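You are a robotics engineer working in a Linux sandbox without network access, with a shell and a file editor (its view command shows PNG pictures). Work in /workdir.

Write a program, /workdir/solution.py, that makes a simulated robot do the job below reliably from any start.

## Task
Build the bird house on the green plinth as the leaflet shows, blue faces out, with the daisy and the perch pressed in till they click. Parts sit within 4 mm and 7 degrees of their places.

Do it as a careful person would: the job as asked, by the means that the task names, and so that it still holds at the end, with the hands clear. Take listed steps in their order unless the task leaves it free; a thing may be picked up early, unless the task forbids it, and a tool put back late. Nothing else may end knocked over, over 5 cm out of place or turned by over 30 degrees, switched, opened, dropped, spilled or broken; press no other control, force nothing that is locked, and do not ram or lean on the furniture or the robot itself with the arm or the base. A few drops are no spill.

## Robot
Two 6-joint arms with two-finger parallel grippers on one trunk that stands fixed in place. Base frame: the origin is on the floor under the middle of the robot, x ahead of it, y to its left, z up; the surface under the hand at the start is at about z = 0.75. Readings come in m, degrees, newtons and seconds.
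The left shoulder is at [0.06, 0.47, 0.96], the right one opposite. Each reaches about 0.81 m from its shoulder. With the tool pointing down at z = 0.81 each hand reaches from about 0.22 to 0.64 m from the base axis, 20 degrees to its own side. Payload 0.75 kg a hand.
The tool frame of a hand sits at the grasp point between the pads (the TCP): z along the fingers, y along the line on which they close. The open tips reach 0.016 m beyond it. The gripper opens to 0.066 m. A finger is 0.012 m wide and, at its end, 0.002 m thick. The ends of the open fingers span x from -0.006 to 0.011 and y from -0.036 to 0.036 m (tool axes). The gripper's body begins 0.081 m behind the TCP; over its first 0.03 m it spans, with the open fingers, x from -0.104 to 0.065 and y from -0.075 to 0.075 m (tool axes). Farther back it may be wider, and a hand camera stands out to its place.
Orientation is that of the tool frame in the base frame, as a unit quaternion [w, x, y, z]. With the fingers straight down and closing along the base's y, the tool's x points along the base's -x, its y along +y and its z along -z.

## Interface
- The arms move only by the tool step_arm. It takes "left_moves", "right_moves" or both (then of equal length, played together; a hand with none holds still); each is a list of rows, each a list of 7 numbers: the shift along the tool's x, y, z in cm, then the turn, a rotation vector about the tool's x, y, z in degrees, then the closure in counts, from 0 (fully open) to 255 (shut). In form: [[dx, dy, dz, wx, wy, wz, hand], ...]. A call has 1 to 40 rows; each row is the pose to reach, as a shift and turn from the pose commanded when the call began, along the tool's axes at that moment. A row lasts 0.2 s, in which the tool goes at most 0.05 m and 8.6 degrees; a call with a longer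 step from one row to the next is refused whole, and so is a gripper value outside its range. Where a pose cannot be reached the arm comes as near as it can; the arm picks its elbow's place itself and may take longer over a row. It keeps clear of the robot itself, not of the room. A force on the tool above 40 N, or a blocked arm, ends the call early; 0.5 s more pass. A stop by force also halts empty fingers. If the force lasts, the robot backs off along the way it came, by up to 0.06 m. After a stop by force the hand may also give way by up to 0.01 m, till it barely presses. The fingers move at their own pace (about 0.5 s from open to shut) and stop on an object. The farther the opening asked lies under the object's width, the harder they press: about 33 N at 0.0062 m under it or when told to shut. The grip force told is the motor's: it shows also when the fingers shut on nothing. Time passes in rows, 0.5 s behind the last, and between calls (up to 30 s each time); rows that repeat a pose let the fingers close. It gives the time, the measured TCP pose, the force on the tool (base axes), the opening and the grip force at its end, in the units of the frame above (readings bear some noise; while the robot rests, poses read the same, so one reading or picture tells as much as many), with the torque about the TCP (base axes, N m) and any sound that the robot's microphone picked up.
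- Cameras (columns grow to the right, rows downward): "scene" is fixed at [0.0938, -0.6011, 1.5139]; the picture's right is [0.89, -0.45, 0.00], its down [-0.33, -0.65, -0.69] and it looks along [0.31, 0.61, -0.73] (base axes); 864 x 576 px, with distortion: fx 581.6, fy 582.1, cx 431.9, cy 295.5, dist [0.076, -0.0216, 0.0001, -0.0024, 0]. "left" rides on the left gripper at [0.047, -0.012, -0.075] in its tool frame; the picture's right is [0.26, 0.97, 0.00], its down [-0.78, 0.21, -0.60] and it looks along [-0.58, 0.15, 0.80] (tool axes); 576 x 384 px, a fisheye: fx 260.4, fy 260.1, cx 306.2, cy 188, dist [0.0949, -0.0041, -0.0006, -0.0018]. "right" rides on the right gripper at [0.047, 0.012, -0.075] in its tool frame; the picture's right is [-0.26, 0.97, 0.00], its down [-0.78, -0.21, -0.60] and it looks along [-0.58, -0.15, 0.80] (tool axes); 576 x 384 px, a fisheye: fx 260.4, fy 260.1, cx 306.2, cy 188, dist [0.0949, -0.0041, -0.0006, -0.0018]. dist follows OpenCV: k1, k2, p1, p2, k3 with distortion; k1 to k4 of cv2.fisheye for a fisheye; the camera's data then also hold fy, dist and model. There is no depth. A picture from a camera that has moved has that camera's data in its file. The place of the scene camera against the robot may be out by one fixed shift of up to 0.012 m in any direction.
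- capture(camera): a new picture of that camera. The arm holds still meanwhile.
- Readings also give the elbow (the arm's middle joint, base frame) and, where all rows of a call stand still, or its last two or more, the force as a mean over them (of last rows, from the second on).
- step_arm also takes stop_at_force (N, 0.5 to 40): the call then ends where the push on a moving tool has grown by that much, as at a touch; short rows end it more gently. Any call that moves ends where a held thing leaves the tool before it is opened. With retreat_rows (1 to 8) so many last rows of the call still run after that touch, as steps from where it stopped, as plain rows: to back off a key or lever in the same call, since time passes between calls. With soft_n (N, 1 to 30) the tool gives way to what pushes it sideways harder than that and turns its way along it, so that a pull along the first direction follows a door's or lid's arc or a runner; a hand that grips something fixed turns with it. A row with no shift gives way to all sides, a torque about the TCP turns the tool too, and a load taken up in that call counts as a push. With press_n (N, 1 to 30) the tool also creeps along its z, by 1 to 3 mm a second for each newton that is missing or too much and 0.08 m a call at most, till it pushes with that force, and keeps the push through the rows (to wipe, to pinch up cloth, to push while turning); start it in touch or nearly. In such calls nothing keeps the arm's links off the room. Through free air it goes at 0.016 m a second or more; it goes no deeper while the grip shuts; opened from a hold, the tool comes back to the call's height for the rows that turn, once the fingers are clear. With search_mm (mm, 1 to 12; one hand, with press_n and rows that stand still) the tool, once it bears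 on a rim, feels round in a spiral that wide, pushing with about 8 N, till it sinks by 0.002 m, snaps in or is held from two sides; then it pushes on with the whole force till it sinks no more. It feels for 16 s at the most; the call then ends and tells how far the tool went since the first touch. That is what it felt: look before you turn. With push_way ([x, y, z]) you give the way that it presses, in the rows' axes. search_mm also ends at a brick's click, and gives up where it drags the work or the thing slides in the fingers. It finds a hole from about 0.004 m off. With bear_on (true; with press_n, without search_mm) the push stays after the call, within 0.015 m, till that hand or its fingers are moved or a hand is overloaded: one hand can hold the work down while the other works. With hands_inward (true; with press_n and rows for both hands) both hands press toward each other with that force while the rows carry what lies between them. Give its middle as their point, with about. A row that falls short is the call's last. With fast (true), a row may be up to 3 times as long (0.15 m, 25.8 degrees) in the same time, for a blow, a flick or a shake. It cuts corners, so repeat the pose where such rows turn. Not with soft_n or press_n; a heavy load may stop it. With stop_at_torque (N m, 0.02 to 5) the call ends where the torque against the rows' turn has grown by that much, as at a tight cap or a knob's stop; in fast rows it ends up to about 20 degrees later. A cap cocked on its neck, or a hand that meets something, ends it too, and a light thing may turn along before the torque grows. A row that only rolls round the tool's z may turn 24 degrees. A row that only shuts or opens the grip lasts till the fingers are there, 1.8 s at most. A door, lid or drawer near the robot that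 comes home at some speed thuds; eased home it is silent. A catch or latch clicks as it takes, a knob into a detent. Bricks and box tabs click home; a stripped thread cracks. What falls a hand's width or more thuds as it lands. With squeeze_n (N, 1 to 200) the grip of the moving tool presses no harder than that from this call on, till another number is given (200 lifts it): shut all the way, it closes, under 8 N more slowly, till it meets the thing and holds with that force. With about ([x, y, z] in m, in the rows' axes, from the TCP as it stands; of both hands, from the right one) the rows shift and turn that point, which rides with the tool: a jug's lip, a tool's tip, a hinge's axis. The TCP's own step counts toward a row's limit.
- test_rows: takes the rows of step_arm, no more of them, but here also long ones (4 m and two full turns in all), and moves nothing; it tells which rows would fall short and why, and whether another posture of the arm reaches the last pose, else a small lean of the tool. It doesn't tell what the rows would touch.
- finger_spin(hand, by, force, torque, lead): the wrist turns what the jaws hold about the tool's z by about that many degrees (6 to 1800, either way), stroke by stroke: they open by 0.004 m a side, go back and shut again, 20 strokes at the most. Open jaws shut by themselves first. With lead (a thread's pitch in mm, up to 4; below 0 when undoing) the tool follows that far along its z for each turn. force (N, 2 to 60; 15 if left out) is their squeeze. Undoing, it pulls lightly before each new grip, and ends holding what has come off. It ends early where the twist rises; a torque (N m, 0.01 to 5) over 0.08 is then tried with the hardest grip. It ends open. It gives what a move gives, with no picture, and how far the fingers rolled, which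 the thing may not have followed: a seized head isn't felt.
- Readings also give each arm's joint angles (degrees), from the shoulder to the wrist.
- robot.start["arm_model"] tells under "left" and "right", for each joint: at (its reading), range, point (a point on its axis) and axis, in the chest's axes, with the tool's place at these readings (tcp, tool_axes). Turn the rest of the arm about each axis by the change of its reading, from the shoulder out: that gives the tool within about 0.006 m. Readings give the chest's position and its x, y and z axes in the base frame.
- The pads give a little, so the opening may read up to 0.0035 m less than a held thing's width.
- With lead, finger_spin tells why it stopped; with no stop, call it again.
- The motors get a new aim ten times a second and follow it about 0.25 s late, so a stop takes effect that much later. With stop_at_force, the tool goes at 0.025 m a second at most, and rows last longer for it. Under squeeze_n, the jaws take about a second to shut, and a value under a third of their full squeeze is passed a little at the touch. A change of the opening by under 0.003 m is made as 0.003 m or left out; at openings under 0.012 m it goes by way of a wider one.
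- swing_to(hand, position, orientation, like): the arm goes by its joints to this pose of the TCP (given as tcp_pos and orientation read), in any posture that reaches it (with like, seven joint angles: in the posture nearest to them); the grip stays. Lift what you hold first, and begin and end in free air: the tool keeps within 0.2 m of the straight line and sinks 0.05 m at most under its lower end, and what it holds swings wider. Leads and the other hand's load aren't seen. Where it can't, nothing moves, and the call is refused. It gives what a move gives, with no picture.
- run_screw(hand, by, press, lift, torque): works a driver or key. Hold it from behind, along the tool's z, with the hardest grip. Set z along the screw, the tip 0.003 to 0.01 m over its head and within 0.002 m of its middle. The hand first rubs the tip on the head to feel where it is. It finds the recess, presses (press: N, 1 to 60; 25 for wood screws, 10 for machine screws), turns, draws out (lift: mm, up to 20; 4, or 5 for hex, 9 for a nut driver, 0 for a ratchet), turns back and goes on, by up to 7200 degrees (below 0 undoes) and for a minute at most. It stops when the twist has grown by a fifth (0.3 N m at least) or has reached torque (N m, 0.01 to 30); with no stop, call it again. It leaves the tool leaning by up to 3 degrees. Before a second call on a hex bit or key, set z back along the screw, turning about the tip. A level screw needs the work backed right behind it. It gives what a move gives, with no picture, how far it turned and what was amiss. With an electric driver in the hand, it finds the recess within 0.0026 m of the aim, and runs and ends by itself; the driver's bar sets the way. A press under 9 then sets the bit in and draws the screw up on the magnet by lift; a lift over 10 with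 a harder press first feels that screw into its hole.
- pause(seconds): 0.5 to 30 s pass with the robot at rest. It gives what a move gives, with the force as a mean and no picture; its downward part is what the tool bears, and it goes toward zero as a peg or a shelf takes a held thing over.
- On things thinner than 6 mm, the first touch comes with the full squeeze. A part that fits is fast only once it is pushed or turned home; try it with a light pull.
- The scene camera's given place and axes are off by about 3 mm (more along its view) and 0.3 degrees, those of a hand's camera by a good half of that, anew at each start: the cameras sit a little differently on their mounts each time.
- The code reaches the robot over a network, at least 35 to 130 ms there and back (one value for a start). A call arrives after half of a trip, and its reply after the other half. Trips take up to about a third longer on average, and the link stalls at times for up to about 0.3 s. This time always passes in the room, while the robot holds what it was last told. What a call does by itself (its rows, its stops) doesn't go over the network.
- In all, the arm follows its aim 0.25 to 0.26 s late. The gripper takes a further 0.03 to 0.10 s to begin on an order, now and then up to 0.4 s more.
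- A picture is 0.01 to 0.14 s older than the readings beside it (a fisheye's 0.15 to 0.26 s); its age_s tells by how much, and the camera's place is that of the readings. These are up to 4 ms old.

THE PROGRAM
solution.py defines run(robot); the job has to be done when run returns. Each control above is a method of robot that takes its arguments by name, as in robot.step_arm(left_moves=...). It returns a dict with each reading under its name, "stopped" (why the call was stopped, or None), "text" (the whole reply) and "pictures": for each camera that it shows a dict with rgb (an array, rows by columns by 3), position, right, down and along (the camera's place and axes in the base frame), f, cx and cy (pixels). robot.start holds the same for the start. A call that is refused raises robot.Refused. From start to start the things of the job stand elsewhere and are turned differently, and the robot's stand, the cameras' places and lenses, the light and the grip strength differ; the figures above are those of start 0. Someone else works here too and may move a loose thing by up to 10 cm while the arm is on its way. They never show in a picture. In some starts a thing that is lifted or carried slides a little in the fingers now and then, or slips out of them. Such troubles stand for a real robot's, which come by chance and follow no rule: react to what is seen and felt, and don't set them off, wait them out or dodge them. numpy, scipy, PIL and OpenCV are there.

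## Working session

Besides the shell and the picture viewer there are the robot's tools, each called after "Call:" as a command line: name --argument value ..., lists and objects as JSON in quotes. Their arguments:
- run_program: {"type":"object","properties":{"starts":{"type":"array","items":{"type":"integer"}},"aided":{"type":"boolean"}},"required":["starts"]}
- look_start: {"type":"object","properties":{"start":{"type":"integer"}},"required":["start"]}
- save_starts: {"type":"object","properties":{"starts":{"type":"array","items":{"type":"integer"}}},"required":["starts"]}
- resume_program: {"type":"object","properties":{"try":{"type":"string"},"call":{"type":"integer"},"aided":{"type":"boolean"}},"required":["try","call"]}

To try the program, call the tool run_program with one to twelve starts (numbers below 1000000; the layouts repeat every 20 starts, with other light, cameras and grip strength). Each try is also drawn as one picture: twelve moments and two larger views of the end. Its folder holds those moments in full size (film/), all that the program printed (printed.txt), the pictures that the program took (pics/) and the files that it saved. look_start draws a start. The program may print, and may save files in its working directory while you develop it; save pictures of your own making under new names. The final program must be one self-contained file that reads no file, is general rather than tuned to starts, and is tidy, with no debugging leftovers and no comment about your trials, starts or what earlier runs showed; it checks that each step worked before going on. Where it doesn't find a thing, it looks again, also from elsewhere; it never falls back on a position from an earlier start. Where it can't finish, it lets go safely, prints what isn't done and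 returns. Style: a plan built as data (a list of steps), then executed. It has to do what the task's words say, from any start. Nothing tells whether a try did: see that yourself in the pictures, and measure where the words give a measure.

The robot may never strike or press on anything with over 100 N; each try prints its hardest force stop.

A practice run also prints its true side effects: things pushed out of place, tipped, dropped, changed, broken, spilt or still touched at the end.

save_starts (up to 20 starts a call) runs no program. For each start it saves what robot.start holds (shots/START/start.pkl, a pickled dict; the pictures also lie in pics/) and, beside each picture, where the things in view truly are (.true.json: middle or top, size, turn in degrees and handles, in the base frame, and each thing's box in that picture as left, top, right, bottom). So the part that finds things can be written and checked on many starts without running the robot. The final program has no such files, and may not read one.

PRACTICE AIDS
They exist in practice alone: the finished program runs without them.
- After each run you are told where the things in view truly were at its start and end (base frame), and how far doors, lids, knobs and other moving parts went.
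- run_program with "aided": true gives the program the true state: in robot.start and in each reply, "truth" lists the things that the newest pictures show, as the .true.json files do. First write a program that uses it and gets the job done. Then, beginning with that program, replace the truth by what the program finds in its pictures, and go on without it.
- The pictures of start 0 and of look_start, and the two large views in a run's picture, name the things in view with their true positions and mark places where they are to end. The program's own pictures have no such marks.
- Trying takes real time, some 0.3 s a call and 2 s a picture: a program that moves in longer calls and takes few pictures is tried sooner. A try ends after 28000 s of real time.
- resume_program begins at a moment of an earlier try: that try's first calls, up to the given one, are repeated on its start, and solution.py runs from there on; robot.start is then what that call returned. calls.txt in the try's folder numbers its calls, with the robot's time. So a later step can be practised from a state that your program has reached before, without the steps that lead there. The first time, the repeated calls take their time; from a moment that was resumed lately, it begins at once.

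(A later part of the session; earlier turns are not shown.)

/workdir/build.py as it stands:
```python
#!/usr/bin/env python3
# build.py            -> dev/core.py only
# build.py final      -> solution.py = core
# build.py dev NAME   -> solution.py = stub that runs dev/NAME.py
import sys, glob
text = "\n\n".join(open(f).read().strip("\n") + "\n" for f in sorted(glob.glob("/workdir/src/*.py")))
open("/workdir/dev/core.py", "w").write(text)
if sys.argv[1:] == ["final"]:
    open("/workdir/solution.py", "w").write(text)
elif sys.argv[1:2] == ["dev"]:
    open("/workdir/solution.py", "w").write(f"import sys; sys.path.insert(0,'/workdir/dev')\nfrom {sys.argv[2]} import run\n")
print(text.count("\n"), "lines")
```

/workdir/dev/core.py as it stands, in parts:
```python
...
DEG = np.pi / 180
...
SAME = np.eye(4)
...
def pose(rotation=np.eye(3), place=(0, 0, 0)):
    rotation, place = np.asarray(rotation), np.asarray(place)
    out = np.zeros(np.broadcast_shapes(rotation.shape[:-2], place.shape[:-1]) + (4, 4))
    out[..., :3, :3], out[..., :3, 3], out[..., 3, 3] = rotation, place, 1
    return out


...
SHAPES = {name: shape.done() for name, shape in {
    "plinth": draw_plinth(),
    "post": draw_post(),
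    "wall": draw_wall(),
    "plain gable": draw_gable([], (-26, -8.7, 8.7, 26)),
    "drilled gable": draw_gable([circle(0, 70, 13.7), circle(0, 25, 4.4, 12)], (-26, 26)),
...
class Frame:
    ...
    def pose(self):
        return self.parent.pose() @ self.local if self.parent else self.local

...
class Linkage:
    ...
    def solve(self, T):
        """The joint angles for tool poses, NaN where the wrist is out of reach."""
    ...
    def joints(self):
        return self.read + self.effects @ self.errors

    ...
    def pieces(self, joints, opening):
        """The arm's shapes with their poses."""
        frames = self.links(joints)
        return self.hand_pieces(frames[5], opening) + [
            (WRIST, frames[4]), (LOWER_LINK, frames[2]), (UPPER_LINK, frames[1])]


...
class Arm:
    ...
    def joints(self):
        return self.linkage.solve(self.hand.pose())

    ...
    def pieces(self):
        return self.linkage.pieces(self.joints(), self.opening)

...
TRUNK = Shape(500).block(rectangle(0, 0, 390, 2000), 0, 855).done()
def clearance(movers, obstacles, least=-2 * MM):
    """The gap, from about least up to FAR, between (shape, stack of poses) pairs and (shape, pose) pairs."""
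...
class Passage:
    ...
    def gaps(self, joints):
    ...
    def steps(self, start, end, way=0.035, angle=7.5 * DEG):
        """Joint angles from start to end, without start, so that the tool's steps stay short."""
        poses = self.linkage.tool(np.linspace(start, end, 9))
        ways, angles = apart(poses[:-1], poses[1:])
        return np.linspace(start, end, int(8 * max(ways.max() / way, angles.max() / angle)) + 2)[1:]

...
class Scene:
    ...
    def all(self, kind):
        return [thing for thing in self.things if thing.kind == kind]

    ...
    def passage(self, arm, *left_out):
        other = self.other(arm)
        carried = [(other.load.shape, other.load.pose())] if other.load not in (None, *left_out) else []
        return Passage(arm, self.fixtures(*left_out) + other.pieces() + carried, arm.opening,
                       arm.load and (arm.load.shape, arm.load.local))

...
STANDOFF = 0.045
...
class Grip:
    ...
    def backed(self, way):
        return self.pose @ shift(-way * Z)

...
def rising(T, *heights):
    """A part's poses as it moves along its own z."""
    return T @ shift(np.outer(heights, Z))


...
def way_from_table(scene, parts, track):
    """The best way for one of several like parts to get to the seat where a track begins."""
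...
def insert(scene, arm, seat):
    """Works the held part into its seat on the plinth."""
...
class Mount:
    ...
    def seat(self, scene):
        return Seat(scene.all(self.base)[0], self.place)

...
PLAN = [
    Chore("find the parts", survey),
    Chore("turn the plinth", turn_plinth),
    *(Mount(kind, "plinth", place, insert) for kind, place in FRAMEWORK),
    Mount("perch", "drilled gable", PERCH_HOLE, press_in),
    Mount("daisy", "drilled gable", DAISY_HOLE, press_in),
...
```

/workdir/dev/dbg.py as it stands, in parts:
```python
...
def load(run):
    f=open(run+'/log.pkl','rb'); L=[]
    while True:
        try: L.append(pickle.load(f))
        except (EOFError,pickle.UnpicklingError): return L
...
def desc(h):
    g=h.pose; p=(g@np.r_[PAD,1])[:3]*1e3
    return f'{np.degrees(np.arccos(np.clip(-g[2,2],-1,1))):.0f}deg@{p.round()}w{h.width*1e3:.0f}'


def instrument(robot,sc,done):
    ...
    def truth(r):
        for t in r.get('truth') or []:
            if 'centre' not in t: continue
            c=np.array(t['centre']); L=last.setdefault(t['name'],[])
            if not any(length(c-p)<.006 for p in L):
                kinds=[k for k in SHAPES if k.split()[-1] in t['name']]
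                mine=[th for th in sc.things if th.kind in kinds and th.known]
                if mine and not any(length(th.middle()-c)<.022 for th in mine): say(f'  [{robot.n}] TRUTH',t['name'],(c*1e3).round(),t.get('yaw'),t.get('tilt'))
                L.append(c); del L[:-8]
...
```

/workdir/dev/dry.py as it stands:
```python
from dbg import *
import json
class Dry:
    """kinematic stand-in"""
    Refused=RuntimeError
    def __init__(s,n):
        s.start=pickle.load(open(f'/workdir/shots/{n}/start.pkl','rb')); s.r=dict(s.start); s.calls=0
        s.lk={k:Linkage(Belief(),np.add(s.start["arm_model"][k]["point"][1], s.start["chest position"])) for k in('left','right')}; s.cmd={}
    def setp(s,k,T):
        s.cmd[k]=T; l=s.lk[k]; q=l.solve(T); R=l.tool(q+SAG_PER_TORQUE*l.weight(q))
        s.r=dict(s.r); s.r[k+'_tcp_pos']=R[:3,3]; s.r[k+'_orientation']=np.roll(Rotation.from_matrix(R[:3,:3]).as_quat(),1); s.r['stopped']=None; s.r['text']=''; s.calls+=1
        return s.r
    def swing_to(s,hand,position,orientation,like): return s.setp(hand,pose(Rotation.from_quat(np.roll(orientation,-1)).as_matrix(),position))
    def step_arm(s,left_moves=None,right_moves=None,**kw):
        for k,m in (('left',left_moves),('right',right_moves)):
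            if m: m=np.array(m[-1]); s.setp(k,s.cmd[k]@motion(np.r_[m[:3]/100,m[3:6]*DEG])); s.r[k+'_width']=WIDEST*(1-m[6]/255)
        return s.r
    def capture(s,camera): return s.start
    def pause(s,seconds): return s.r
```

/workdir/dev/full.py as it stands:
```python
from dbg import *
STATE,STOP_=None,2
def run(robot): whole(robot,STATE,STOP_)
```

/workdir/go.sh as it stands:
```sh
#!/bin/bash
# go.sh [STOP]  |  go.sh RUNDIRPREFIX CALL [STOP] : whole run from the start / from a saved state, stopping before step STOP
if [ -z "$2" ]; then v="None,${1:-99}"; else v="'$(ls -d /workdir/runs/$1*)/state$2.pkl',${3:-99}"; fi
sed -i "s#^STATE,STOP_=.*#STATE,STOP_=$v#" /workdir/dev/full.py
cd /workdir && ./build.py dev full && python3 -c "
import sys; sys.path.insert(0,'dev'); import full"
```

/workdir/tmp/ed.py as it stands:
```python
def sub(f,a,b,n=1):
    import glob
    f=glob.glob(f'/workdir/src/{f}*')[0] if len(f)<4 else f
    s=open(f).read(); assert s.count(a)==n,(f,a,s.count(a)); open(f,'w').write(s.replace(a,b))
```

```bash
cd /workdir; for d in runs/038*; do echo "## $d"; grep -v ' pic' $d/out.txt | grep -v '^  \(post\|wall\|fence\|plain\|drilled\)' | cut -c1-170; done
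```

```text
## runs/038_start17
=== [0] 0s step 0 find the parts
[6] search plinth 2s [(9.3, 1, [324.0, -25.0, 758.0])]
[46] search roof 11s [(40.4, 7, [389.0, -221.0, 812.0])]
[46] search left board 15s [(64.5, 6, [342.0, 293.0, 769.0])]
[46] search right board 16s [(79.2, 8, [369.0, -281.0, 764.0])]
[46] search leaflet 13s [(14.3, 3, [590.0, -144.0, 883.0])]
[46] search lamp 23s [(11.9, 3, [557.0, -571.0, 802.0]), (5.5, 3, [470.0, -571.0, 801.0])]
[46] search daisy 21s [(23.6, 5, [301.0, -334.0, 766.0])]
[55] search daisy 2s [(23.5, 3, [300.0, -333.0, 769.0])]
[55] search perch 25s [(8.9, 3, [323.0, -494.0, 759.0]), (8.2, 4, [252.0, -497.0, 757.0]), (5.7, 1, [351.0, -482.0, 759.0])]
[64] search perch 3s [(5.1, 1, [336.0, -483.0, 754.0])]
[73] search perch 2s []
[79] search perch 25s [(8.9, 2, [323.0, -495.0, 758.0]), (7.8, 4, [254.0, -495.0, 759.0]), (6.6, 3, [355.0, -503.0, 757.0])]
[85] search perch 16s [(8.9, 2, [496.0, -330.0, 767.0]), (8.7, 3, [456.0, -386.0, 768.0]), (4.2, 1, [504.0, -307.0, 789.0])]
[94] search perch 2s [(4.4, 1, [497.0, -333.0, 777.0])]
[103] search perch 2s [(12.1, 3, [454.0, -387.0, 769.0])]
  plinth         [318.3 -18.4 765. ] yaw -90.3 z-axis [-0. -0.  1.]
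  roof           [ 388.3 -220.3  811.5] yaw 90.4 z-axis [-0.  0.  1.]
  left board     [342.3 295.1 767.3] yaw -92.4 z-axis [-0. -0.  1.]
  right board    [ 368.9 -280.8  763.3] yaw -89.6 z-axis [-0.  0.  1.]
  leaflet        [ 590.  -144.2  883.4] yaw -89.4 z-axis [0. 0. 1.]
  lamp           [ 557.4 -571.2  801.3] yaw -90.2 z-axis [0. 0. 1.]
  daisy          [ 301.2 -333.4  769.5] yaw 45.6 z-axis [-0.  0.  1.]
  perch          [ 454.5 -387.2  769.9] yaw -1.7 z-axis [-0.03 -1.    0.03]
=== [122] 306s step 1 turn the plinth
  [122] 312s best_stand (6s) [0.36 0.01] -2
  [122] 313s stroke (1s) right 0deg@[ 78. -34.  27.]w34 [ 0.32 -0.02] -90 -> [0.36 0.01] -2
=== [167] 340s step 2 fit a post to the plinth
## runs/038_start2
=== [0] 0s step 0 find the parts
[6] search plinth 2s [(10.4, 1, [396.0, 63.0, 754.0])]
[48] search roof 15s [(62.4, 7, [440.0, -176.0, 808.0])]
[48] search left board 14s [(72.4, 6, [406.0, 356.0, 763.0])]
[48] search right board 16s [(72.1, 8, [421.0, -236.0, 761.0])]
[48] search leaflet 13s [(18.9, 4, [661.0, -187.0, 880.0])]
[48] search lamp 24s [(15.8, 4, [605.0, -527.0, 799.0]), (7.6, 5, [519.0, -525.0, 798.0])]
[48] search daisy 20s [(27.6, 6, [352.0, -287.0, 767.0])]
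[57] search daisy 4s [(22.2, 3, [352.0, -289.0, 766.0])]
[57] search perch 24s [(14.2, 5, [535.0, -395.0, 757.0]), (10.7, 5, [553.0, -358.0, 761.0]), (6.9, 3, [530.0, -417.0, 787.0])]
[67] search perch 2s [(15.1, 3, [535.0, -394.0, 757.0])]
  plinth         [407.4  53.6 761.9] yaw 109.5 z-axis [-0. -0.  1.]
  roof           [ 439.9 -176.2  808.6] yaw 90.0 z-axis [-0.  0.  1.]
  left board     [405.9 356.7 764.2] yaw -79.2 z-axis [-0. -0.  1.]
  right board    [ 419.9 -236.5  760.2] yaw -90.0 z-axis [-0.  0.  1.]
  leaflet        [ 661.6 -185.8  880.4] yaw -92.7 z-axis [0. 0. 1.]
  lamp           [ 605.4 -526.9  798.2] yaw -90.6 z-axis [0. 0. 1.]
  daisy          [ 351.8 -288.3  766.4] yaw -0.1 z-axis [-0.  0.  1.]
  perch          [ 534.7 -393.5  756.5] yaw -38.9 z-axis [-0.63 -0.78  0.06]
=== [86] 227s step 1 turn the plinth
  [86] 240s best_stand (14s) [0.37 0.05] -16
  [86] 241s stroke (0s) left 10deg@[78. 63. 27.]w34 [0.41 0.05] 110 -> [0.37 0.05] -16
=== [130] 268s step 2 fit a post to the plinth
## runs/038_start3
=== [0] 0s step 0 find the parts
[7] search plinth 2s [(11.6, 1, [486.0, 45.0, 765.0])]
[50] search roof 15s [(53.7, 7, [432.0, -167.0, 808.0])]
[50] search left board 14s [(52.6, 5, [452.0, 319.0, 764.0])]
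[50] search right board 15s [(73.4, 8, [475.0, -239.0, 760.0])]
[50] search leaflet 13s [(23.6, 6, [704.0, -188.0, 880.0])]
[50] search lamp 24s [(12.2, 3, [646.0, -525.0, 798.0]), (7.0, 3, [559.0, -526.0, 798.0]), (-0.2, 1, [568.0, -420.0, 798.0])]
[50] search daisy 18s [(14.7, 3, [436.0, -306.0, 765.0])]
[59] search daisy 4s [(22.1, 3, [436.0, -306.0, 766.0])]
[59] search perch 24s [(10.1, 4, [599.0, -306.0, 760.0]), (8.7, 2, [601.0, -224.0, 755.0]), (8.1, 3, [448.0, -359.0, 765.0])]
[68] search perch 2s [(3.6, 1, [599.0, -293.0, 762.0])]
[78] search perch 2s []
[84] search perch 24s [(13.4, 5, [599.0, -310.0, 761.0]), (10.0, 3, [602.0, -235.0, 757.0]), (9.5, 1, [602.0, -127.0, 760.0])]
[90] search perch 15s [(13.6, 5, [448.0, -359.0, 763.0]), (11.4, 5, [600.0, -307.0, 756.0]), (9.8, 3, [597.0, -209.0, 759.0])]
[100] search perch 2s [(15.5, 3, [448.0, -360.0, 766.0])]
  plinth         [492.1  49.9 761.2] yaw -90.2 z-axis [ 0. -0.  1.]
  roof           [ 431.  -167.4  807.8] yaw 73.8 z-axis [0. 0. 1.]
  left board     [452.7 319.  763.4] yaw -86.8 z-axis [0. 0. 1.]
  right board    [ 475.2 -238.7  759.4] yaw -91.2 z-axis [0. 0. 1.]
  leaflet        [ 703.2 -188.4  879.5] yaw -90.4 z-axis [0. 0. 1.]
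  lamp           [ 645.7 -525.1  797.4] yaw -89.8 z-axis [0. 0. 1.]
  daisy          [ 435.8 -306.8  765.8] yaw -3.1 z-axis [-0. -0.  1.]
  perch          [ 447.6 -359.5  765.5] yaw 0.5 z-axis [ 0.01 -1.   -0.01]
=== [120] 300s step 1 turn the plinth
  [120] 306s best_stand (6s) [0.46 0.04] -68
  [120] 306s stroke (0s) right 10deg@[ 78. -37.  27.]w34 [0.49 0.05] -90 -> [0.46 0.04] -68
=== [151] 328s step 2 fit a post to the plinth
## runs/038_start4
=== [0] 0s step 0 find the parts
[6] search plinth 2s [(4.4, 1, [400.0, -62.0, 755.0])]
[9] search plinth 1s [(3.4, 1, [376.0, -71.0, 766.0])]
[12] search plinth 1s [(7.8, 1, [420.0, -78.0, 762.0])]
[53] search roof 18s [(68.3, 7, [395.0, -328.0, 806.0])]
[53] search left board 14s [(69.4, 6, [334.0, 173.0, 765.0])]
[53] search right board 17s [(70.7, 8, [371.0, -386.0, 763.0])]
[53] search leaflet 13s [(23.3, 6, [602.0, -329.0, 883.0])]
[53] search lamp 23s [(15.2, 4, [545.0, -683.0, 799.0]), (8.4, 4, [459.0, -681.0, 800.0])]
[53] search daisy 14s [(26.2, 5, [302.0, -435.0, 767.0])]
[62] search daisy 4s [(22.7, 3, [300.0, -435.0, 767.0])]
[62] search perch 19s [(9.9, 2, [467.0, -554.0, 756.0]), (8.9, 4, [501.0, -440.0, 766.0]), (7.4, 1, [509.0, -354.0, 784.0])]
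[72] search perch 1s [(14.7, 3, [468.0, -555.0, 758.0])]
  plinth         [ 399.5 -108.7  763.2] yaw -90.9 z-axis [-0. -0.  1.]
  roof           [ 394.4 -327.8  809.8] yaw 87.1 z-axis [0. 0. 1.]
  left board     [334.  172.6 765.5] yaw -92.8 z-axis [ 0. -0.  1.]
  right board    [ 371.3 -386.7  761.5] yaw -92.7 z-axis [-0. -0.  1.]
  leaflet        [ 601.3 -328.7  881.7] yaw -90.0 z-axis [0. 0. 1.]
  lamp           [ 544.8 -683.4  799.5] yaw -90.6 z-axis [0. 0. 1.]
  daisy          [ 301.1 -434.9  767.4] yaw 42.4 z-axis [0.01 0.01 1.  ]
  perch          [ 468.  -555.1  758.7] yaw 129.1 z-axis [ 0.76  0.62 -0.17]
=== [91] 235s step 1 turn the plinth
  [91] 243s best_stand (8s) [ 0.37 -0.11] -26
  [91] 244s stroke (0s) right 0deg@[ 78. -34.  27.]w34 [ 0.4  -0.11] -91 -> [ 0.37 -0.11] -26
=== [130] 269s step 2 fit a post to the plinth
```

```bash
cd /workdir && ./go.sh; cat > tmp/sum.py <<'E'
import sys,glob,re
# sum.py RUN : one compact line per step
for d in sorted(glob.glob(f'/workdir/runs/{sys.argv[1]}*')):
    try: L=open(d+'/out.txt').read().split('\n')
    except OSError: continue
    out=[]; notes=[]; cur=None; t=''
    for l in L:
        m=re.match(r'=== \[(\d+)\] (\d+)s step (\d+) (?:fit a )?(\w+)',l)
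        if m: cur=[f'{m[4][:2]}{m[3]}@{m[1]}',0,0,'']; out.append(cur); t=m[2]
        elif cur is None: continue
        elif ' hover ' in l: cur[1]+=1
        elif 'hand_over (' in l: cur[3]+='>'
        elif 'OFF' in l: cur[3]+='OFF'
        elif l.startswith('!!!') or 'TRUTH' in l or 'failed' in l and 'pick_up' not in l or 'thud' in l: notes.append(l.strip()[:110])
        elif l.startswith('LEFT'): notes.append(l)
    print(d.split('/')[-1],f'{t}s',' '.join(c[0]+(f'x{c[1]}' if c[1]>1 else '')+c[3] for c in out[1:]))
    for n in notes[:int(sys.argv[2]) if sys.argv[2:] else 8]: print('    ',n)
    p=open(d+'/printed.txt').read() if glob.glob(d+'/printed.txt') else ''
    if 'Traceback' in p: print(p[-500:])
E
(nohup sh -c 'for i in $(seq 1 20); do sleep 30; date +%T; top -bn1 | head -12 | tail -9; done' > tmp/top.txt 2>&1 &)
```

```text
2251 lines
```

Call:
run_program --starts '[20,41,22,23,24,37]' --aided true

```text
start 20: the program ran to its end; ended at 472 s after 226 calls; force stops 0; side effects: none; picture: runs/039_start20/film.png
truly, at the start (base frame, m): bird house plinth middle [0.429, 0.044, 0.763], turned -77.0 degrees; grooved post middle [0.388, 0.292, 0.82], turned -84.0 degrees; grooved post middle [0.467, 0.3, 0.82], turned 6.0 degrees; grooved post middle [0.394, 0.227, 0.82], turned -84.0 degrees; grooved post middle [0.474, 0.236, 0.82], turned -174.0 degrees; side wall middle [0.343, 0.408, 0.81], turned -84.0 degrees; side wall middle [0.391, 0.413, 0.81], turned -84.0 degrees; drilled gable middle [0.442, 0.418, 0.841], turned -84.0 degrees; plain gable middle [0.487, 0.423, 0.841], turned -84.0 degrees; picket fence middle [0.438, -0.333, 0.792], turned -90.0 degrees; picket fence middle [0.491, -0.333, 0.792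], turned -90.0 degrees; pitched roof middle [0.452, -0.173, 0.809], turned -90.0 degrees; daisy ring middle [0.364, -0.285, 0.767], turned -90.0 degrees; perch peg middle [0.351, -0.373, 0.767], turned 79.0 degrees; parts board middle [0.432, -0.233, 0.761], turned -90.0 degrees; parts board middle [0.423, 0.336, 0.765], turned -84.0 degrees
truly, at the end (base frame, m): bird house plinth middle [0.371, 0.043, 0.763], turned -17.0 degrees; grooved post middle [0.437, 0.09, 0.813], turned 163.0 degrees; grooved post middle [0.467, 0.3, 0.82], turned 6.0 degrees; grooved post middle [0.342, 0.119, 0.813], turned -107.0 degrees; grooved post middle [0.474, 0.236, 0.82], turned -174.0 degrees; side wall middle [0.343, 0.408, 0.81], turned -84.0 degrees; side wall middle [0.391, 0.413, 0.81], turned -84.0 degrees; drilled gable middle [0.442, 0.418, 0.841], turned -84.0 degrees; plain gable middle [0.487, 0.423, 0.841], turned -84.0 degrees; picket fence middle [0.438, -0.334, 0.792], turned -90.0 degrees; picket fence middle [0.491, -0.334, 0.792], turned -90.0 degrees; pitched roof middle [0.452, -0.174, 0.809], turned -90.0 degrees; daisy ring middle [0.387, -0.307, 0.767], turned -90.0 degrees; perch peg middle [0.352, -0.374, 0.767], turned 79.0 degrees; art brush middle [0.29, -0.54, 0.755], turned -90.0 degrees; gel swatch tile middle [0.39, -0.45, 0.751], turned -90.0 degrees
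truly, parts that move: thirty second key slides from 0 (shut) to 2 (open) mm: -0 at the start, -0 to -0 on the way, -0 at the end; sixty second key slides from 0 (shut) to 2 (open) mm: -0 at the start, -0 to -0 on the way, -0 at the end
fit a post to the plinth: the left arm has no clear way
fit a post to the plinth: the left arm has no clear way
fit a post to the plinth: the left arm has no clear way
fit a post to the plinth: the left arm has no clear way
fit a post to the plinth: the left arm has no clear way
fit a post to the plinth: the left arm has no clear way
left [4, 5, 6, 7, 8, 9, 10, 11, 12, 13, 14]

start 41: the program ran to its end; ended at 2118 s after 1184 calls; force stops 0; side effects: none; picture: runs/039_start41/film.png
truly, at the start (base frame, m): bird house plinth middle [0.43, -0.088, 0.763], turned 176.0 degrees; grooved post middle [0.363, 0.161, 0.82], turned -96.0 degrees; grooved post middle [0.443, 0.153, 0.82], turned -6.0 degrees; grooved post middle [0.357, 0.097, 0.82], turned -96.0 degrees; grooved post middle [0.436, 0.088, 0.82], turned 174.0 degrees; side wall middle [0.344, 0.284, 0.81], turned -96.0 degrees; side wall middle [0.391, 0.279, 0.81], turned -96.0 degrees; drilled gable middle [0.443, 0.274, 0.841], turned -96.0 degrees; plain gable middle [0.488, 0.269, 0.841], turned -96.0 degrees; picket fence middle [0.415, -0.485, 0.792], turned -91.0 degrees; picket fence middle [0.468, -0.486, 0.792], turned -91.0 degrees; pitched roof middle [0.446, -0.292, 0.809], turned 175.0 degrees; daisy ring middle [0.316, -0.4, 0.767], turned 177.0 degrees; perch peg middle [0.371, -0.448, 0.767], turned -98.0 degrees; parts board middle [0.407, 0.197, 0.765], turned -96.0 degrees; parts board middle [0.412, -0.385, 0.761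], turned -91.0 degrees
truly, at the end (base frame, m): bird house plinth middle [0.376, -0.071, 0.763], turned -26.0 degrees; grooved post middle [0.359, 0.01, 0.813], turned -116.0 degrees; grooved post middle [0.316, -0.081, 0.813], turned -26.0 degrees; grooved post middle [0.45, -0.033, 0.813], turned 154.0 degrees; grooved post middle [0.406, -0.124, 0.814], turned 64.0 degrees; side wall middle [0.338, -0.034, 0.823], turned -116.0 degrees; drilled gable middle [0.361, -0.103, 0.854], turned -26.0 degrees; plain gable middle [0.404, -0.012, 0.854], turned 155.0 degrees; picket fence middle [0.396, -0.159, 0.785], turned -26.0 degrees; picket fence middle [0.295, -0.111, 0.785], turned 154.0 degrees; pitched roof middle [0.382, -0.058, 0.909], turned 155.0 degrees; daisy ring middle [0.358, -0.109, 0.847], turned 129.0 degrees; perch peg middle [0.351, -0.123, 0.802], turned -27.0 degrees; parts board middle [0.412, -0.385, 0.761], turned -91.0 degrees; gel swatch tile middle [0.39, -0.6, 0.751], turned -90.0 degrees; art brush middle [0.29, -0.69, 0.755], turned -90.0 degrees
truly, parts that move: thirty second key slides from 0 (shut) to 2 (open) mm: -0 at the start, -0 to -0 on the way, -0 at the end; sixty second key slides from 0 (shut) to 2 (open) mm: -0 at the start, -0 to -0 on the way, -0 at the end
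fit a daisy to the drilled gable: the daisy is not where it was
left []

start 22: the program crashed; ended at 3838 s after 2113 calls; force stops 0; side effects: none; picture: runs/039_start22/film.png
truly, at the start (base frame, m): bird house plinth middle [0.402, 0.054, 0.763], turned 110.0 degrees; grooved post middle [0.368, 0.31, 0.82], turned -79.0 degrees; grooved post middle [0.447, 0.325, 0.82], turned 11.0 degrees; grooved post middle [0.38, 0.246, 0.82], turned -79.0 degrees; grooved post middle [0.459, 0.261, 0.82], turned -169.0 degrees; side wall middle [0.314, 0.422, 0.81], turned -79.0 degrees; side wall middle [0.361, 0.431, 0.81], turned -79.0 degrees; drilled gable middle [0.412, 0.441, 0.841], turned -79.0 degrees; plain gable middle [0.456, 0.449, 0.841], turned -79.0 degrees; picket fence middle [0.42, -0.335, 0.792], turned -90.0 degrees; picket fence middle [0.473, -0.335, 0.792], turned -90.0 degrees; pitched roof middle [0.435, -0.175, 0.809], turned -90.0 degrees; daisy ring middle [0.347, -0.287, 0.767], turned -90.0 degrees; perch peg middle [0.53, -0.392, 0.758], turned 141.0 degrees; parts board middle [0.4, 0.357, 0.765], turned -79.0 degrees; parts board middle [0.415, -0.235, 0.761], turned -90.0 degrees
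truly, at the end (base frame, m): bird house plinth middle [0.361, 0.094, 0.763], turned -17.0 degrees; grooved post middle [0.399, 0.045, 0.813], turned 73.0 degrees; grooved post middle [0.428, 0.141, 0.813], turned 163.0 degrees; grooved post middle [0.303, 0.075, 0.813], turned -17.0 degrees; grooved post middle [0.332, 0.17, 0.813], turned -106.0 degrees; side wall middle [0.317, 0.122, 0.823], turned -108.0 degrees; side wall middle [0.413, 0.093, 0.823], turned 73.0 degrees; drilled gable middle [0.35, 0.06, 0.854], turned -17.0 degrees; plain gable middle [0.38, 0.156, 0.854], turned 163.0 degrees; picket fence middle [0.287, 0.042, 0.785], turned -17.0 degrees; picket fence middle [0.473, -0.335, 0.792], turned -90.0 degrees; pitched roof middle [0.435, -0.175, 0.809], turned -90.0 degrees; daisy ring middle [0.348, 0.054, 0.847], turned 163.0 degrees; perch peg middle [0.343, 0.039, 0.802], turned 163.0 degrees; parts board middle [0.403, 0.364, 0.765], turned -79.0 degrees; art brush middle [0.29, -0.54, 0.755], turned -90.0 degrees
truly, parts that move: thirty second key slides from 0 (shut) to 2 (open) mm: -0 at the start, -0 to -0 on the way, -0 at the end; sixty second key slides from 0 (shut) to 2 (open) mm: -0 at the start, -0 to -0 on the way, -0 at the end
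le(robot,STATE,STOP_)
                    ~~~~~^^^^^^^^^^^^^^^^^^^
  File "/workdir/dev/dbg.py", line 191, in whole
    try: execute(sc,done)
         ~~~~~~~^^^^^^^^^
  File "/workdir/dev/core.py", line 2232, in execute
    step.do(scene)
    ~~~~~~~^^^^^^^
  File "/workdir/dev/dbg.py", line 138, in do
    try: o(s,scene)
         ~^^^^^^^^^
  File "/workdir/dev/core.py", line 2204, in do
    way = self.fetch(scene, rising(seat.pose(), 0, depth / 2, depth + 0.012))
  File "/workdir/dev/core.py", line 2188, in fetch
    take(scene, scene.arms[side], part, GRIPS[self.kind][tuple(index)])
    ~~~~^^^^^^^^^^^^^^^^^^^^^^^^^^^^^^^^^^^^^^^^^^^^^^^^^^^^^^^^^^^^^^^
  File "/workdir/dev/core.py", line 1664, in take
    pinch(scene, arm, part, grip)
    ~~~~~^^^^^^^^^^^^^^^^^^^^^^^^
  File "/workdir/dev/core.py", line 1638, in pinch
    scene.go(arm, arm.linkage.solve(part.pose() @ grip.backed(STANDOFF)))
    ~~~~~~~~^^^^^^^^^^^^^^^^^^^^^^^^^^^^^^^^^^^^^^^^^^^^^^^^^^^^^^^^^^^^^
  File "/workdir/dev/core.py", line 1124, in go
    way = self.passage(arm).route(arm.joints(), joints, self.dice)
  File "/workdir/dev/core.py", line 1032, in route
    if clear(*way):
       ~~~~~^^^^^^
  File "/workdir/dev/core.py", line 1007, in clear
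    joints = np.concatenate([self.steps(a, b, 0.015, 4 * DEG) for a, b in zip(corners, corners[1:])])
                             ~~~~~~~~~~^^^^^^^^^^^^^^^^^^^^^^
  File "/workdir/dev/core.py", line 999, in steps
    ways, angles = apart(poses[:-1], poses[1:])
                   ~~~~~^^^^^^^^^^^^^^^^^^^^^^^
  File "/workdir/dev/core.py", line 91, in apart
    step = twist(shift(-np.asarray(point)) @ inverse(A) @ B @ shift(point))
  File "/workdir/dev/core.py", line 72, in twist
    vector = Rotation.from_matrix(T[..., :3, :3].reshape(-1, 3, 3)).as_rotvec()
             ~~~~~~~~~~~~~~~~~~~~^^^^^^^^^^^^^^^^^^^^^^^^^^^^^^^^^^
  File "scipy/spatial/transform/_rotation.pyx", line 1159, in scipy.spatial.transform._rotation.Rotation.from_matrix
    u, s, vh = gufunc(a, signature=signature)
               ~~~~~~^^^^^^^^^^^^^^^^^^^^^^^^
    raise LinAlgError("SVD did not converge")
numpy.linalg.LinAlgError: SVD did not converge

start 23: the program ran to its end; ended at 480 s after 229 calls; force stops 0; side effects: none; picture: runs/039_start23/film.png
truly, at the start (base frame, m): bird house plinth middle [0.495, 0.05, 0.763], turned -90.0 degrees; grooved post middle [0.417, 0.276, 0.82], turned -87.0 degrees; grooved post middle [0.497, 0.281, 0.82], turned 3.0 degrees; grooved post middle [0.421, 0.211, 0.82], turned -87.0 degrees; grooved post middle [0.501, 0.216, 0.82], turned -177.0 degrees; side wall middle [0.378, 0.394, 0.81], turned -87.0 degrees; side wall middle [0.426, 0.397, 0.81], turned -87.0 degrees; drilled gable middle [0.478, 0.4, 0.841], turned -87.0 degrees; plain gable middle [0.523, 0.403, 0.841], turned -87.0 degrees; picket fence middle [0.482, -0.338, 0.792], turned -91.0 degrees; picket fence middle [0.535, -0.339, 0.792], turned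 -91.0 degrees; pitched roof middle [0.434, -0.167, 0.809], turned -106.0 degrees; daisy ring middle [0.439, -0.306, 0.767], turned 177.0 degrees; perch peg middle [0.451, -0.359, 0.767], turned 3.0 degrees; parts board middle [0.455, 0.318, 0.765], turned -87.0 degrees; parts board middle [0.479, -0.238, 0.761], turned -91.0 degrees
truly, at the end (base frame, m): bird house plinth middle [0.465, 0.048, 0.763], turned -70.0 degrees; grooved post middle [0.543, 0.023, 0.813], turned 110.0 degrees; grooved post middle [0.497, 0.281, 0.82], turned 3.0 degrees; grooved post middle [0.509, 0.117, 0.813], turned -160.0 degrees; grooved post middle [0.501, 0.216, 0.82], turned -177.0 degrees; side wall middle [0.378, 0.394, 0.81], turned -87.0 degrees; side wall middle [0.426, 0.397, 0.81], turned -87.0 degrees; drilled gable middle [0.478, 0.4, 0.841], turned -87.0 degrees; plain gable middle [0.523, 0.403, 0.841], turned -87.0 degrees; picket fence middle [0.482, -0.338, 0.792], turned -91.0 degrees; picket fence middle [0.535, -0.339, 0.792], turned -91.0 degrees; pitched roof middle [0.434, -0.167, 0.809], turned -106.0 degrees; daisy ring middle [0.439, -0.306, 0.767], turned 177.0 degrees; perch peg middle [0.451, -0.359, 0.767], turned 3.0 degrees; art brush middle [0.34, -0.54, 0.755], turned -90.0 degrees; gel swatch tile middle [0.44, -0.45, 0.751], turned -90.0 degrees
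truly, parts that move: thirty second key slides from 0 (shut) to 2 (open) mm: -0 at the start, -0 to -0 on the way, -0 at the end; sixty second key slides from 0 (shut) to 2 (open) mm: -0 at the start, -0 to -0 on the way, -0 at the end
fit a post to the plinth: the left arm has no clear way
fit a post to the plinth: the left arm has no clear way
fit a post to the plinth: the left arm has no clear way
fit a post to the plinth: the left arm has no clear way
fit a post to the plinth: the left arm has no clear way
fit a post to the plinth: the left arm has no clear way
left [4, 5, 6, 7, 8, 9, 10, 11, 12, 13, 14]

start 24: the program ran to its end; ended at 2712 s after 1506 calls; force stops 0; side effects: none; picture: runs/039_start24/film.png
truly, at the start (base frame, m): bird house plinth middle [0.395, -0.1, 0.763], turned -90.0 degrees; grooved post middle [0.284, 0.142, 0.82], turned -92.0 degrees; grooved post middle [0.364, 0.139, 0.82], turned -2.0 degrees; grooved post middle [0.282, 0.077, 0.82], turned -92.0 degrees; grooved post middle [0.362, 0.074, 0.82], turned 178.0 degrees; side wall middle [0.255, 0.263, 0.81], turned -92.0 degrees; side wall middle [0.303, 0.261, 0.81], turned -92.0 degrees; drilled gable middle [0.355, 0.259, 0.841], turned -92.0 degrees; plain gable middle [0.401, 0.258, 0.841], turned -92.0 degrees; picket fence middle [0.373, -0.479, 0.792], turned -92.0 degrees; picket fence middle [0.426, -0.481, 0.792], turned -92.0 degrees; pitched roof middle [0.394, -0.319, 0.809], turned -92.0 degrees; daisy ring middle [0.302, -0.428, 0.767], turned -92.0 degrees; perch peg middle [0.471, -0.546, 0.758], turned -51.0 degrees; parts board middle [0.372, -0.379, 0.761], turned -92.0 degrees; leaflet middle [0.602, -0.322, 0.883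], turned -91.0 degrees
truly, at the end (base frame, m): bird house plinth middle [0.392, -0.08, 0.763], turned -19.0 degrees; grooved post middle [0.333, -0.096, 0.813], turned -19.0 degrees; grooved post middle [0.428, -0.129, 0.813], turned 71.0 degrees; grooved post middle [0.367, -0.002, 0.813], turned -109.0 degrees; grooved post middle [0.461, -0.034, 0.813], turned 161.0 degrees; side wall middle [0.445, -0.081, 0.823], turned 71.0 degrees; side wall middle [0.35, -0.048, 0.823], turned -110.0 degrees; drilled gable middle [0.379, -0.113, 0.854], turned -19.0 degrees; plain gable middle [0.413, -0.017, 0.854], turned 161.0 degrees; picket fence middle [0.221, -0.5, 0.753], turned 7.0 degrees; picket fence middle [0.316, -0.128, 0.785], turned 160.0 degrees; pitched roof middle [0.392, -0.296, 0.809], turned -101.0 degrees; daisy ring middle [0.377, -0.119, 0.847], turned -19.0 degrees; perch peg middle [0.372, -0.134, 0.801], turned 162.0 degrees; parts board middle [0.371, -0.378, 0.761], turned -92.0 degrees; gel swatch tile middle [0.34, -0.6, 0.751], turned -90.0 degrees
truly, parts that move: thirty second key slides from 0 (shut) to 2 (open) mm: -0 at the start, -0 to -0 on the way, -0 at the end; sixty second key slides from 0 (shut) to 2 (open) mm: -0 at the start, -0 to -0 on the way, -0 at the end
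fit a perch to the drilled gable: the drilled gable is not where it was
fit a perch to the drilled gable: the drilled gable is not where it was
fit a fence to the plinth: the fence does not go in
fit a fence to the plinth: the fence is not where it was
fit a fence to the plinth: the fence is not where it was
fit a fence to the plinth: the robot refused a move: it found no way there; nothing moved
fit a fence to the plinth: the robot refused a move: it found no way there; nothing moved
fit a fence to the plinth: the robot refused a move: it found no way there; nothing moved
fit a fence to the plinth: the robot refused a move: it found no way there; nothing moved
left [13, 14]

start 37: the program ran to its end; ended at 3164 s after 1476 calls; force stops 0; side effects: none; picture: runs/039_start37/film.png
truly, at the start (base frame, m): bird house plinth middle [0.316, -0.023, 0.763], turned -91.0 degrees; grooved post middle [0.301, 0.252, 0.82], turned -93.0 degrees; grooved post middle [0.38, 0.248, 0.82], turned -3.0 degrees; grooved post middle [0.297, 0.188, 0.82], turned -93.0 degrees; grooved post middle [0.377, 0.183, 0.82], turned 177.0 degrees; side wall middle [0.274, 0.374, 0.81], turned -93.0 degrees; side wall middle [0.322, 0.372, 0.81], turned -93.0 degrees; drilled gable middle [0.374, 0.369, 0.841], turned -93.0 degrees; plain gable middle [0.42, 0.367, 0.841], turned -93.0 degrees; picket fence middle [0.37, -0.385, 0.792], turned -90.0 degrees; picket fence middle [0.423, -0.385, 0.792], turned -90.0 degrees; pitched roof middle [0.385, -0.225, 0.809], turned -90.0 degrees; daisy ring middle [0.297, -0.337, 0.767], turned -90.0 degrees; perch peg middle [0.45, -0.393, 0.767], turned 175.0 degrees; parts board middle [0.343, 0.29, 0.765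], turned -93.0 degrees; parts board middle [0.365, -0.285, 0.761], turned -90.0 degrees
truly, at the end (base frame, m): bird house plinth middle [0.379, 0.047, 0.763], turned 3.0 degrees; grooved post middle [0.331, 0.009, 0.813], turned 3.0 degrees; grooved post middle [0.425, 0.115, 0.813], turned -177.0 degrees; grooved post middle [0.431, 0.015, 0.813], turned 93.0 degrees; grooved post middle [0.326, 0.11, 0.814], turned -87.0 degrees; side wall middle [0.328, 0.061, 0.823], turned -87.0 degrees; side wall middle [0.428, 0.066, 0.823], turned 93.0 degrees; drilled gable middle [0.345, -0.111, 0.8], turned 4.0 degrees; plain gable middle [0.375, 0.112, 0.854], turned -177.0 degrees; picket fence middle [0.369, -0.385, 0.792], turned -90.0 degrees; picket fence middle [0.422, -0.385, 0.792], turned -90.0 degrees; pitched roof middle [0.385, -0.228, 0.809], turned -89.0 degrees; daisy ring middle [0.345, -0.104, 0.793], turned 20.0 degrees; perch peg middle [0.342, -0.061, 0.775], turned -148.0 degrees; gel swatch tile middle [0.34, -0.5, 0.751], turned -90.0 degrees; thirty second key middle [0.507, -0.559, 0.849], slid to -0.0 (shut 0.0, open 0.002)
truly, parts that move: thirty second key slides from 0 (shut) to 2 (open) mm: -0 at the start, -0 to -0 on the way, -0 at the end; sixty second key slides from 0 (shut) to 2 (open) mm: -0 at the start, -0 to -0 on the way, -0 at the end
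fit a post to the plinth: the left arm has no clear way
fit a daisy to the drilled gable: the daisy is not where it was
fit a daisy to the drilled gable: the daisy is not where it was
while recovering: the daisy is nowhere to be seen
while recovering: the daisy is nowhere to be seen
while recovering: the daisy is nowhere to be seen
fit a daisy to the drilled gable: the daisy is not where it was
fit a daisy to the drilled gable: the daisy is not where it was
fit a daisy to the drilled gable: the daisy is not where it was
fit a daisy to the drilled gable: the drilled gable is not where it was
while recovering: the drilled gable is nowhere to be seen
while recovering: the drilled gable is nowhere to be seen
while recovering: the drilled gable is nowhere to be seen
left [9, 10, 11, 12, 13, 14]
```

```bash
cd /workdir; python3 tmp/sum.py 039; sed -n 51,60p tmp/top.txt
```

```text
039_start20 505s tu1@85 po2@125 po3@170 po4@218 po4@221 po4@222 po4@223 po4@224 po4@225
     [137] TRUTH grooved post [394. 228. 849.] -84.0 1
     [140] TRUTH grooved post [346. 122. 856.] -106.0 12
     [183] TRUTH grooved post [387. 292. 850.] -84.0 1
     [186] TRUTH grooved post [442.  91. 855.] 162.0 11
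     !!! [221] 479s the left arm has no clear way
     !!! [222] 485s the left arm has no clear way
     !!! [223] 491s the left arm has no clear way
     !!! [224] 497s the left arm has no clear way
039_start22 3882s tu1@87 po2@132 po3@177 po4@228 po5@276 wa6@324 wa7@383x3 pl8@483 dr9@540 pe10@597> pe10@651 pe10@651 pe10@651 pe10@651 pe10@651x2> da11@744 fe12@829x12 fe12@1085x12>> fe12@1378x12 fe12@1605x12>> fe12@1856x10>> po3@2110
     [144] TRUTH grooved post [459. 262. 847.] -169.0 1
     [147] TRUTH grooved post [320. 126. 853.] -101.0 11
     [191] TRUTH grooved post [446. 326. 848.] 11.0 1
     [194] TRUTH grooved post [436. 194. 886.] 103.0 17
     [195] TRUTH grooved post [406. 101. 853.] 168.0 10
     [242] TRUTH grooved post [380. 247. 849.] -79.0 1
     [245] TRUTH grooved post [ 401.   67. 1096.] -39.0 34
     [246] TRUTH grooved post [300.  31. 856.] -12.0 11
    u, s, vh = gufunc(a, signature=signature)
               ~~~~~~^^^^^^^^^^^^^^^^^^^^^^^^
    raise LinAlgError("SVD did not converge")
numpy.linalg.LinAlgError: SVD did not converge

039_start23 520s tu1@88 po2@122 po3@173 po4@221 po4@224 po4@225 po4@226 po4@227 po4@228
     [136] TRUTH grooved post [421. 212. 847.] -87.0 0
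     [139] TRUTH grooved post [504. 121. 856.] -160.0 11
     [186] TRUTH grooved post [418. 277. 846.] -86.0 0
     [189] TRUTH grooved post [410.  41. 916.] 25.0 30
     [190] TRUTH grooved post [542.  29. 857.] 110.0 12
     !!! [224] 494s the left arm has no clear way
     !!! [225] 501s the left arm has no clear way
     !!! [226] 507s the left arm has no clear way
039_start24 2687s tu1@90 po2@125 po3@177 po4@228 po5@279 wa6@332 wa7@385> pl8@464 dr9@519 pe10@582x8 pe10@773x2>> pe10@873x2 da11@944 fe12@1021x5 fe13@1148x12 fe12@1397 fe13@1427 fe13@1467 fe13@1485 fe13@1487 fe13@1489
     [139] TRUTH grooved post [281.  75. 846.] -92.0 1
     [142] TRUTH grooved post [355. -27. 850.] -117.0 11
     [194] TRUTH grooved post [361.  73. 843.] 178.0 1
     [197] TRUTH grooved post [451. -61. 848.] 153.0 12
     [243] TRUTH grooved post [283. 141. 842.] -92.0 0
     [246] TRUTH grooved post [ 307. -103.  853.] -27.0 12
     [297] TRUTH grooved post [365. 139. 844.] -2.0 1
     [300] TRUTH grooved post [ 592.  -53. 1025.] 16.0 37
039_start37 2396s tu1@83 po2@123 po3@170 po4@217 po4@220 po5@268 wa6@319x3 wa7@417x2 pl8@495 dr9@547 pe10@605>> da11@726x3 da11@814 da11@1111 da11@1170 da11@1190 da11@1213
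     [136] TRUTH grooved post [377. 183. 847.] 177.0 0
     [139] TRUTH grooved post [304.  70. 859.] -96.0 11
     [182] TRUTH grooved post [379. 249. 847.] -3.0 1
     [185] TRUTH grooved post [374.  78. 956.] 87.0 32
     [186] TRUTH grooved post [406.  63. 856.] 176.0 11
     [192] TRUTH grooved post [406.  64. 838.] 176.0 11
     !!! [220] 490s the left arm has no clear way
     [232] TRUTH grooved post [301. 253. 850.] -93.0 0
039_start41 2002s tu1@96 po2@153 po3@206 po4@258 po5@308 wa6@363 wa7@417> pl8@488 dr9@538 pe10@593x3 da11@711 da11@743 fe12@824x7 fe13@1048x2 ro14@1129
     [166] TRUTH grooved post [362. 163. 848.] -96.0 1
     [169] TRUTH grooved post [347.  -8. 859.] -117.0 11
     [175] TRUTH grooved post [349.  -9. 837.] -117.0 11
     [222] TRUTH grooved post [356.  96. 852.] -96.0 1
     [225] TRUTH grooved post [409.  29. 957.] 14.0 59
     [226] TRUTH grooved post [441. -60. 860.] 154.0 11
     [271] TRUTH grooved post [444. 153. 848.] -6.0 0
     [274] TRUTH grooved post [310. -96. 860.] -28.0 12
05:22:26
MiB Mem :   3984.7 total,    224.5 free,   3407.5 used,    581.1 buff/cache     
MiB Swap:      0.0 total,      0.0 free,      0.0 used.    577.2 avail Mem 

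  PID USER      PR  NI    VIRT    RES    SHR S  %CPU  %MEM     TIME+ COMMAND
 6596 agent     20   0  874172 567148  50916 R  33.7  13.9   0:49.13 python3.13
 6618 agent     20   0  875676 568636  50876 R  33.7  13.9   0:49.48 python3.13
 6626 agent     20   0  876020 568832  50768 R  33.7  13.9   0:44.51 python3.13
 6634 agent     20   0  887500 580440  50864 R  33.7  14.2   0:45.15 python3.13
 6606 agent     20   0  877344 570324  50888 R  28.9  14.0   0:50.46 python3.13
```

```bash
cd /workdir
python3 - <<'E'
import sys; sys.path.insert(0,'tmp')
from ed import sub
sub('dev/dbg.py',"if mine and not any(","if mine and not any(a.load in mine for a in sc.arms) and not any(")
sub('tmp/sum.py',"or 'TRUTH' in l ","or 'TRUTH' in l and 'grooved' not in l ")
E
for s in 20 23; do grep -v 'TRUTH groo\| pic' runs/039_start$s/out.txt | grep -A12 'step 4' | head -9; done; grep TRUTH runs/039_start20/out.txt | grep -v grooved; cat > tmp/q9.py <<'E'
import sys; sys.path.insert(0,'dev')
from truth import *
import glob
def ld(run,call):
    sc=pickle.load(open(glob.glob(f'/workdir/runs/{run}*/state{call}.pkl')[0],'rb'))
    for t in sc.things: t.shape=SHAPES[t.kind]
    return sc
def why(sc,a,q,opening=None):
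    ps=sc.passage(a); names=[t.kind for t in sc.things if t.known and not any(t is x.load for x in sc.arms)]+['table']+['unseen']*len(sc.unseen)+['o_palm','o_f1','o_f2','o_wrist','o_lower','o_upper','o_load']
    pcs=a.linkage.pieces(q[None],a.opening if opening is None else opening); pn=['palm','f1','f2','wrist','lower']; out=[]
    for n,f in zip(names+['TRUNK'],ps.obstacles+[(TRUNK,SAME)]):
        for k,p in zip(pn,pcs):
            g=clearance([p],[f],-1)[0]
            if g<.02: out.append((round(float(g)*1e3,1),n,k))
    return sorted(out)[:4]
if __name__=='__main__':
  for run,call in (('039_start20',221),('039_start23',224)):
    sc=ld(run,call); a=sc.arms[0]; print((a.joints()/DEG).round(),why(sc,a,a.joints()),(sc.arms[1].joints()/DEG).round())
    st=PLAN[4]; seat=st.seat(sc); w=way_from_table(sc,[t for t in sc.all('post') if t.parent.kind!='plinth'],rising(seat.pose(),0,.01,.032))
    q=a.linkage.solve(w.part.pose()@w.grip.backed(STANDOFF)); print(w.cost,desc(w.grip),(q/DEG).round(),why(sc,a,q), sc.passage(a).gaps(np.array([a.joints(),q])))
    S=sc.passage(a).steps(a.joints(),q,.015,4*DEG); print((sc.passage(a).gaps(S)*1e3).round())
E
python3 tmp/q9.py
```

```text
=== [218] 468s step 4 fit a post to the plinth
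  [218] 469s way_from_table (0s) 0.7 left 0deg@[ 0.  0. 50.]w22 > None
!!! [221] 479s the left arm has no clear way
  [221] 479s recover
=== [221] 479s step 4 fit a post to the plinth
  [221] 480s way_from_table (1s) 0.7 left 0deg@[ 0.  0. 50.]w22 > None
!!! [222] 485s the left arm has no clear way
  [222] 485s recover
=== [222] 485s step 4 fit a post to the plinth
=== [221] 484s step 4 fit a post to the plinth
  [221] 484s way_from_table (0s) 0.7 left 0deg@[ 0.  0. 50.]w22 > None
!!! [224] 494s the left arm has no clear way
  [224] 494s recover
=== [224] 494s step 4 fit a post to the plinth
  [224] 495s way_from_table (0s) 0.7 left 0deg@[ 0.  0. 50.]w22 > None
!!! [225] 501s the left arm has no clear way
  [225] 501s recover
=== [225] 501s step 4 fit a post to the plinth
[  0. -32. 128.  -0.  70.   0.] [] [ -0. -32. 128.   0.  70.  -0.]
0.7108283950299348 0deg@[ 0.  0. 50.]w22 [-23.  26.  92.  -0.  62.  61.] [(7.1, 'post', 'f1'), (7.1, 'post', 'f2')] [0.03 0.01]
[30. 30. 30. 30. 30. 30. 30. 30. 30. 30. 30. 30. 30. 28. 29. 30. 30. 30. 30. 30. 18. 13.  4.  5.  7.]
[ -0. -32. 128.   0.  70.  -1.] [] [ -0. -32. 128.   0.  70.  -0.]
0.7482304341057435 0deg@[ 0.  0. 50.]w22 [-24.  31.  84.  -0.  65.  63.] [(6.9, 'post', 'f1'), (6.9, 'post', 'f2')] [0.03 0.01]
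[30. 30. 30. 30. 30. 30. 30. 30. 30. 30. 30. 30. 30. 30. 30. 28. 30. 30. 30. 30. 30. 30. 18. 13.  3.  4.  7.]
```

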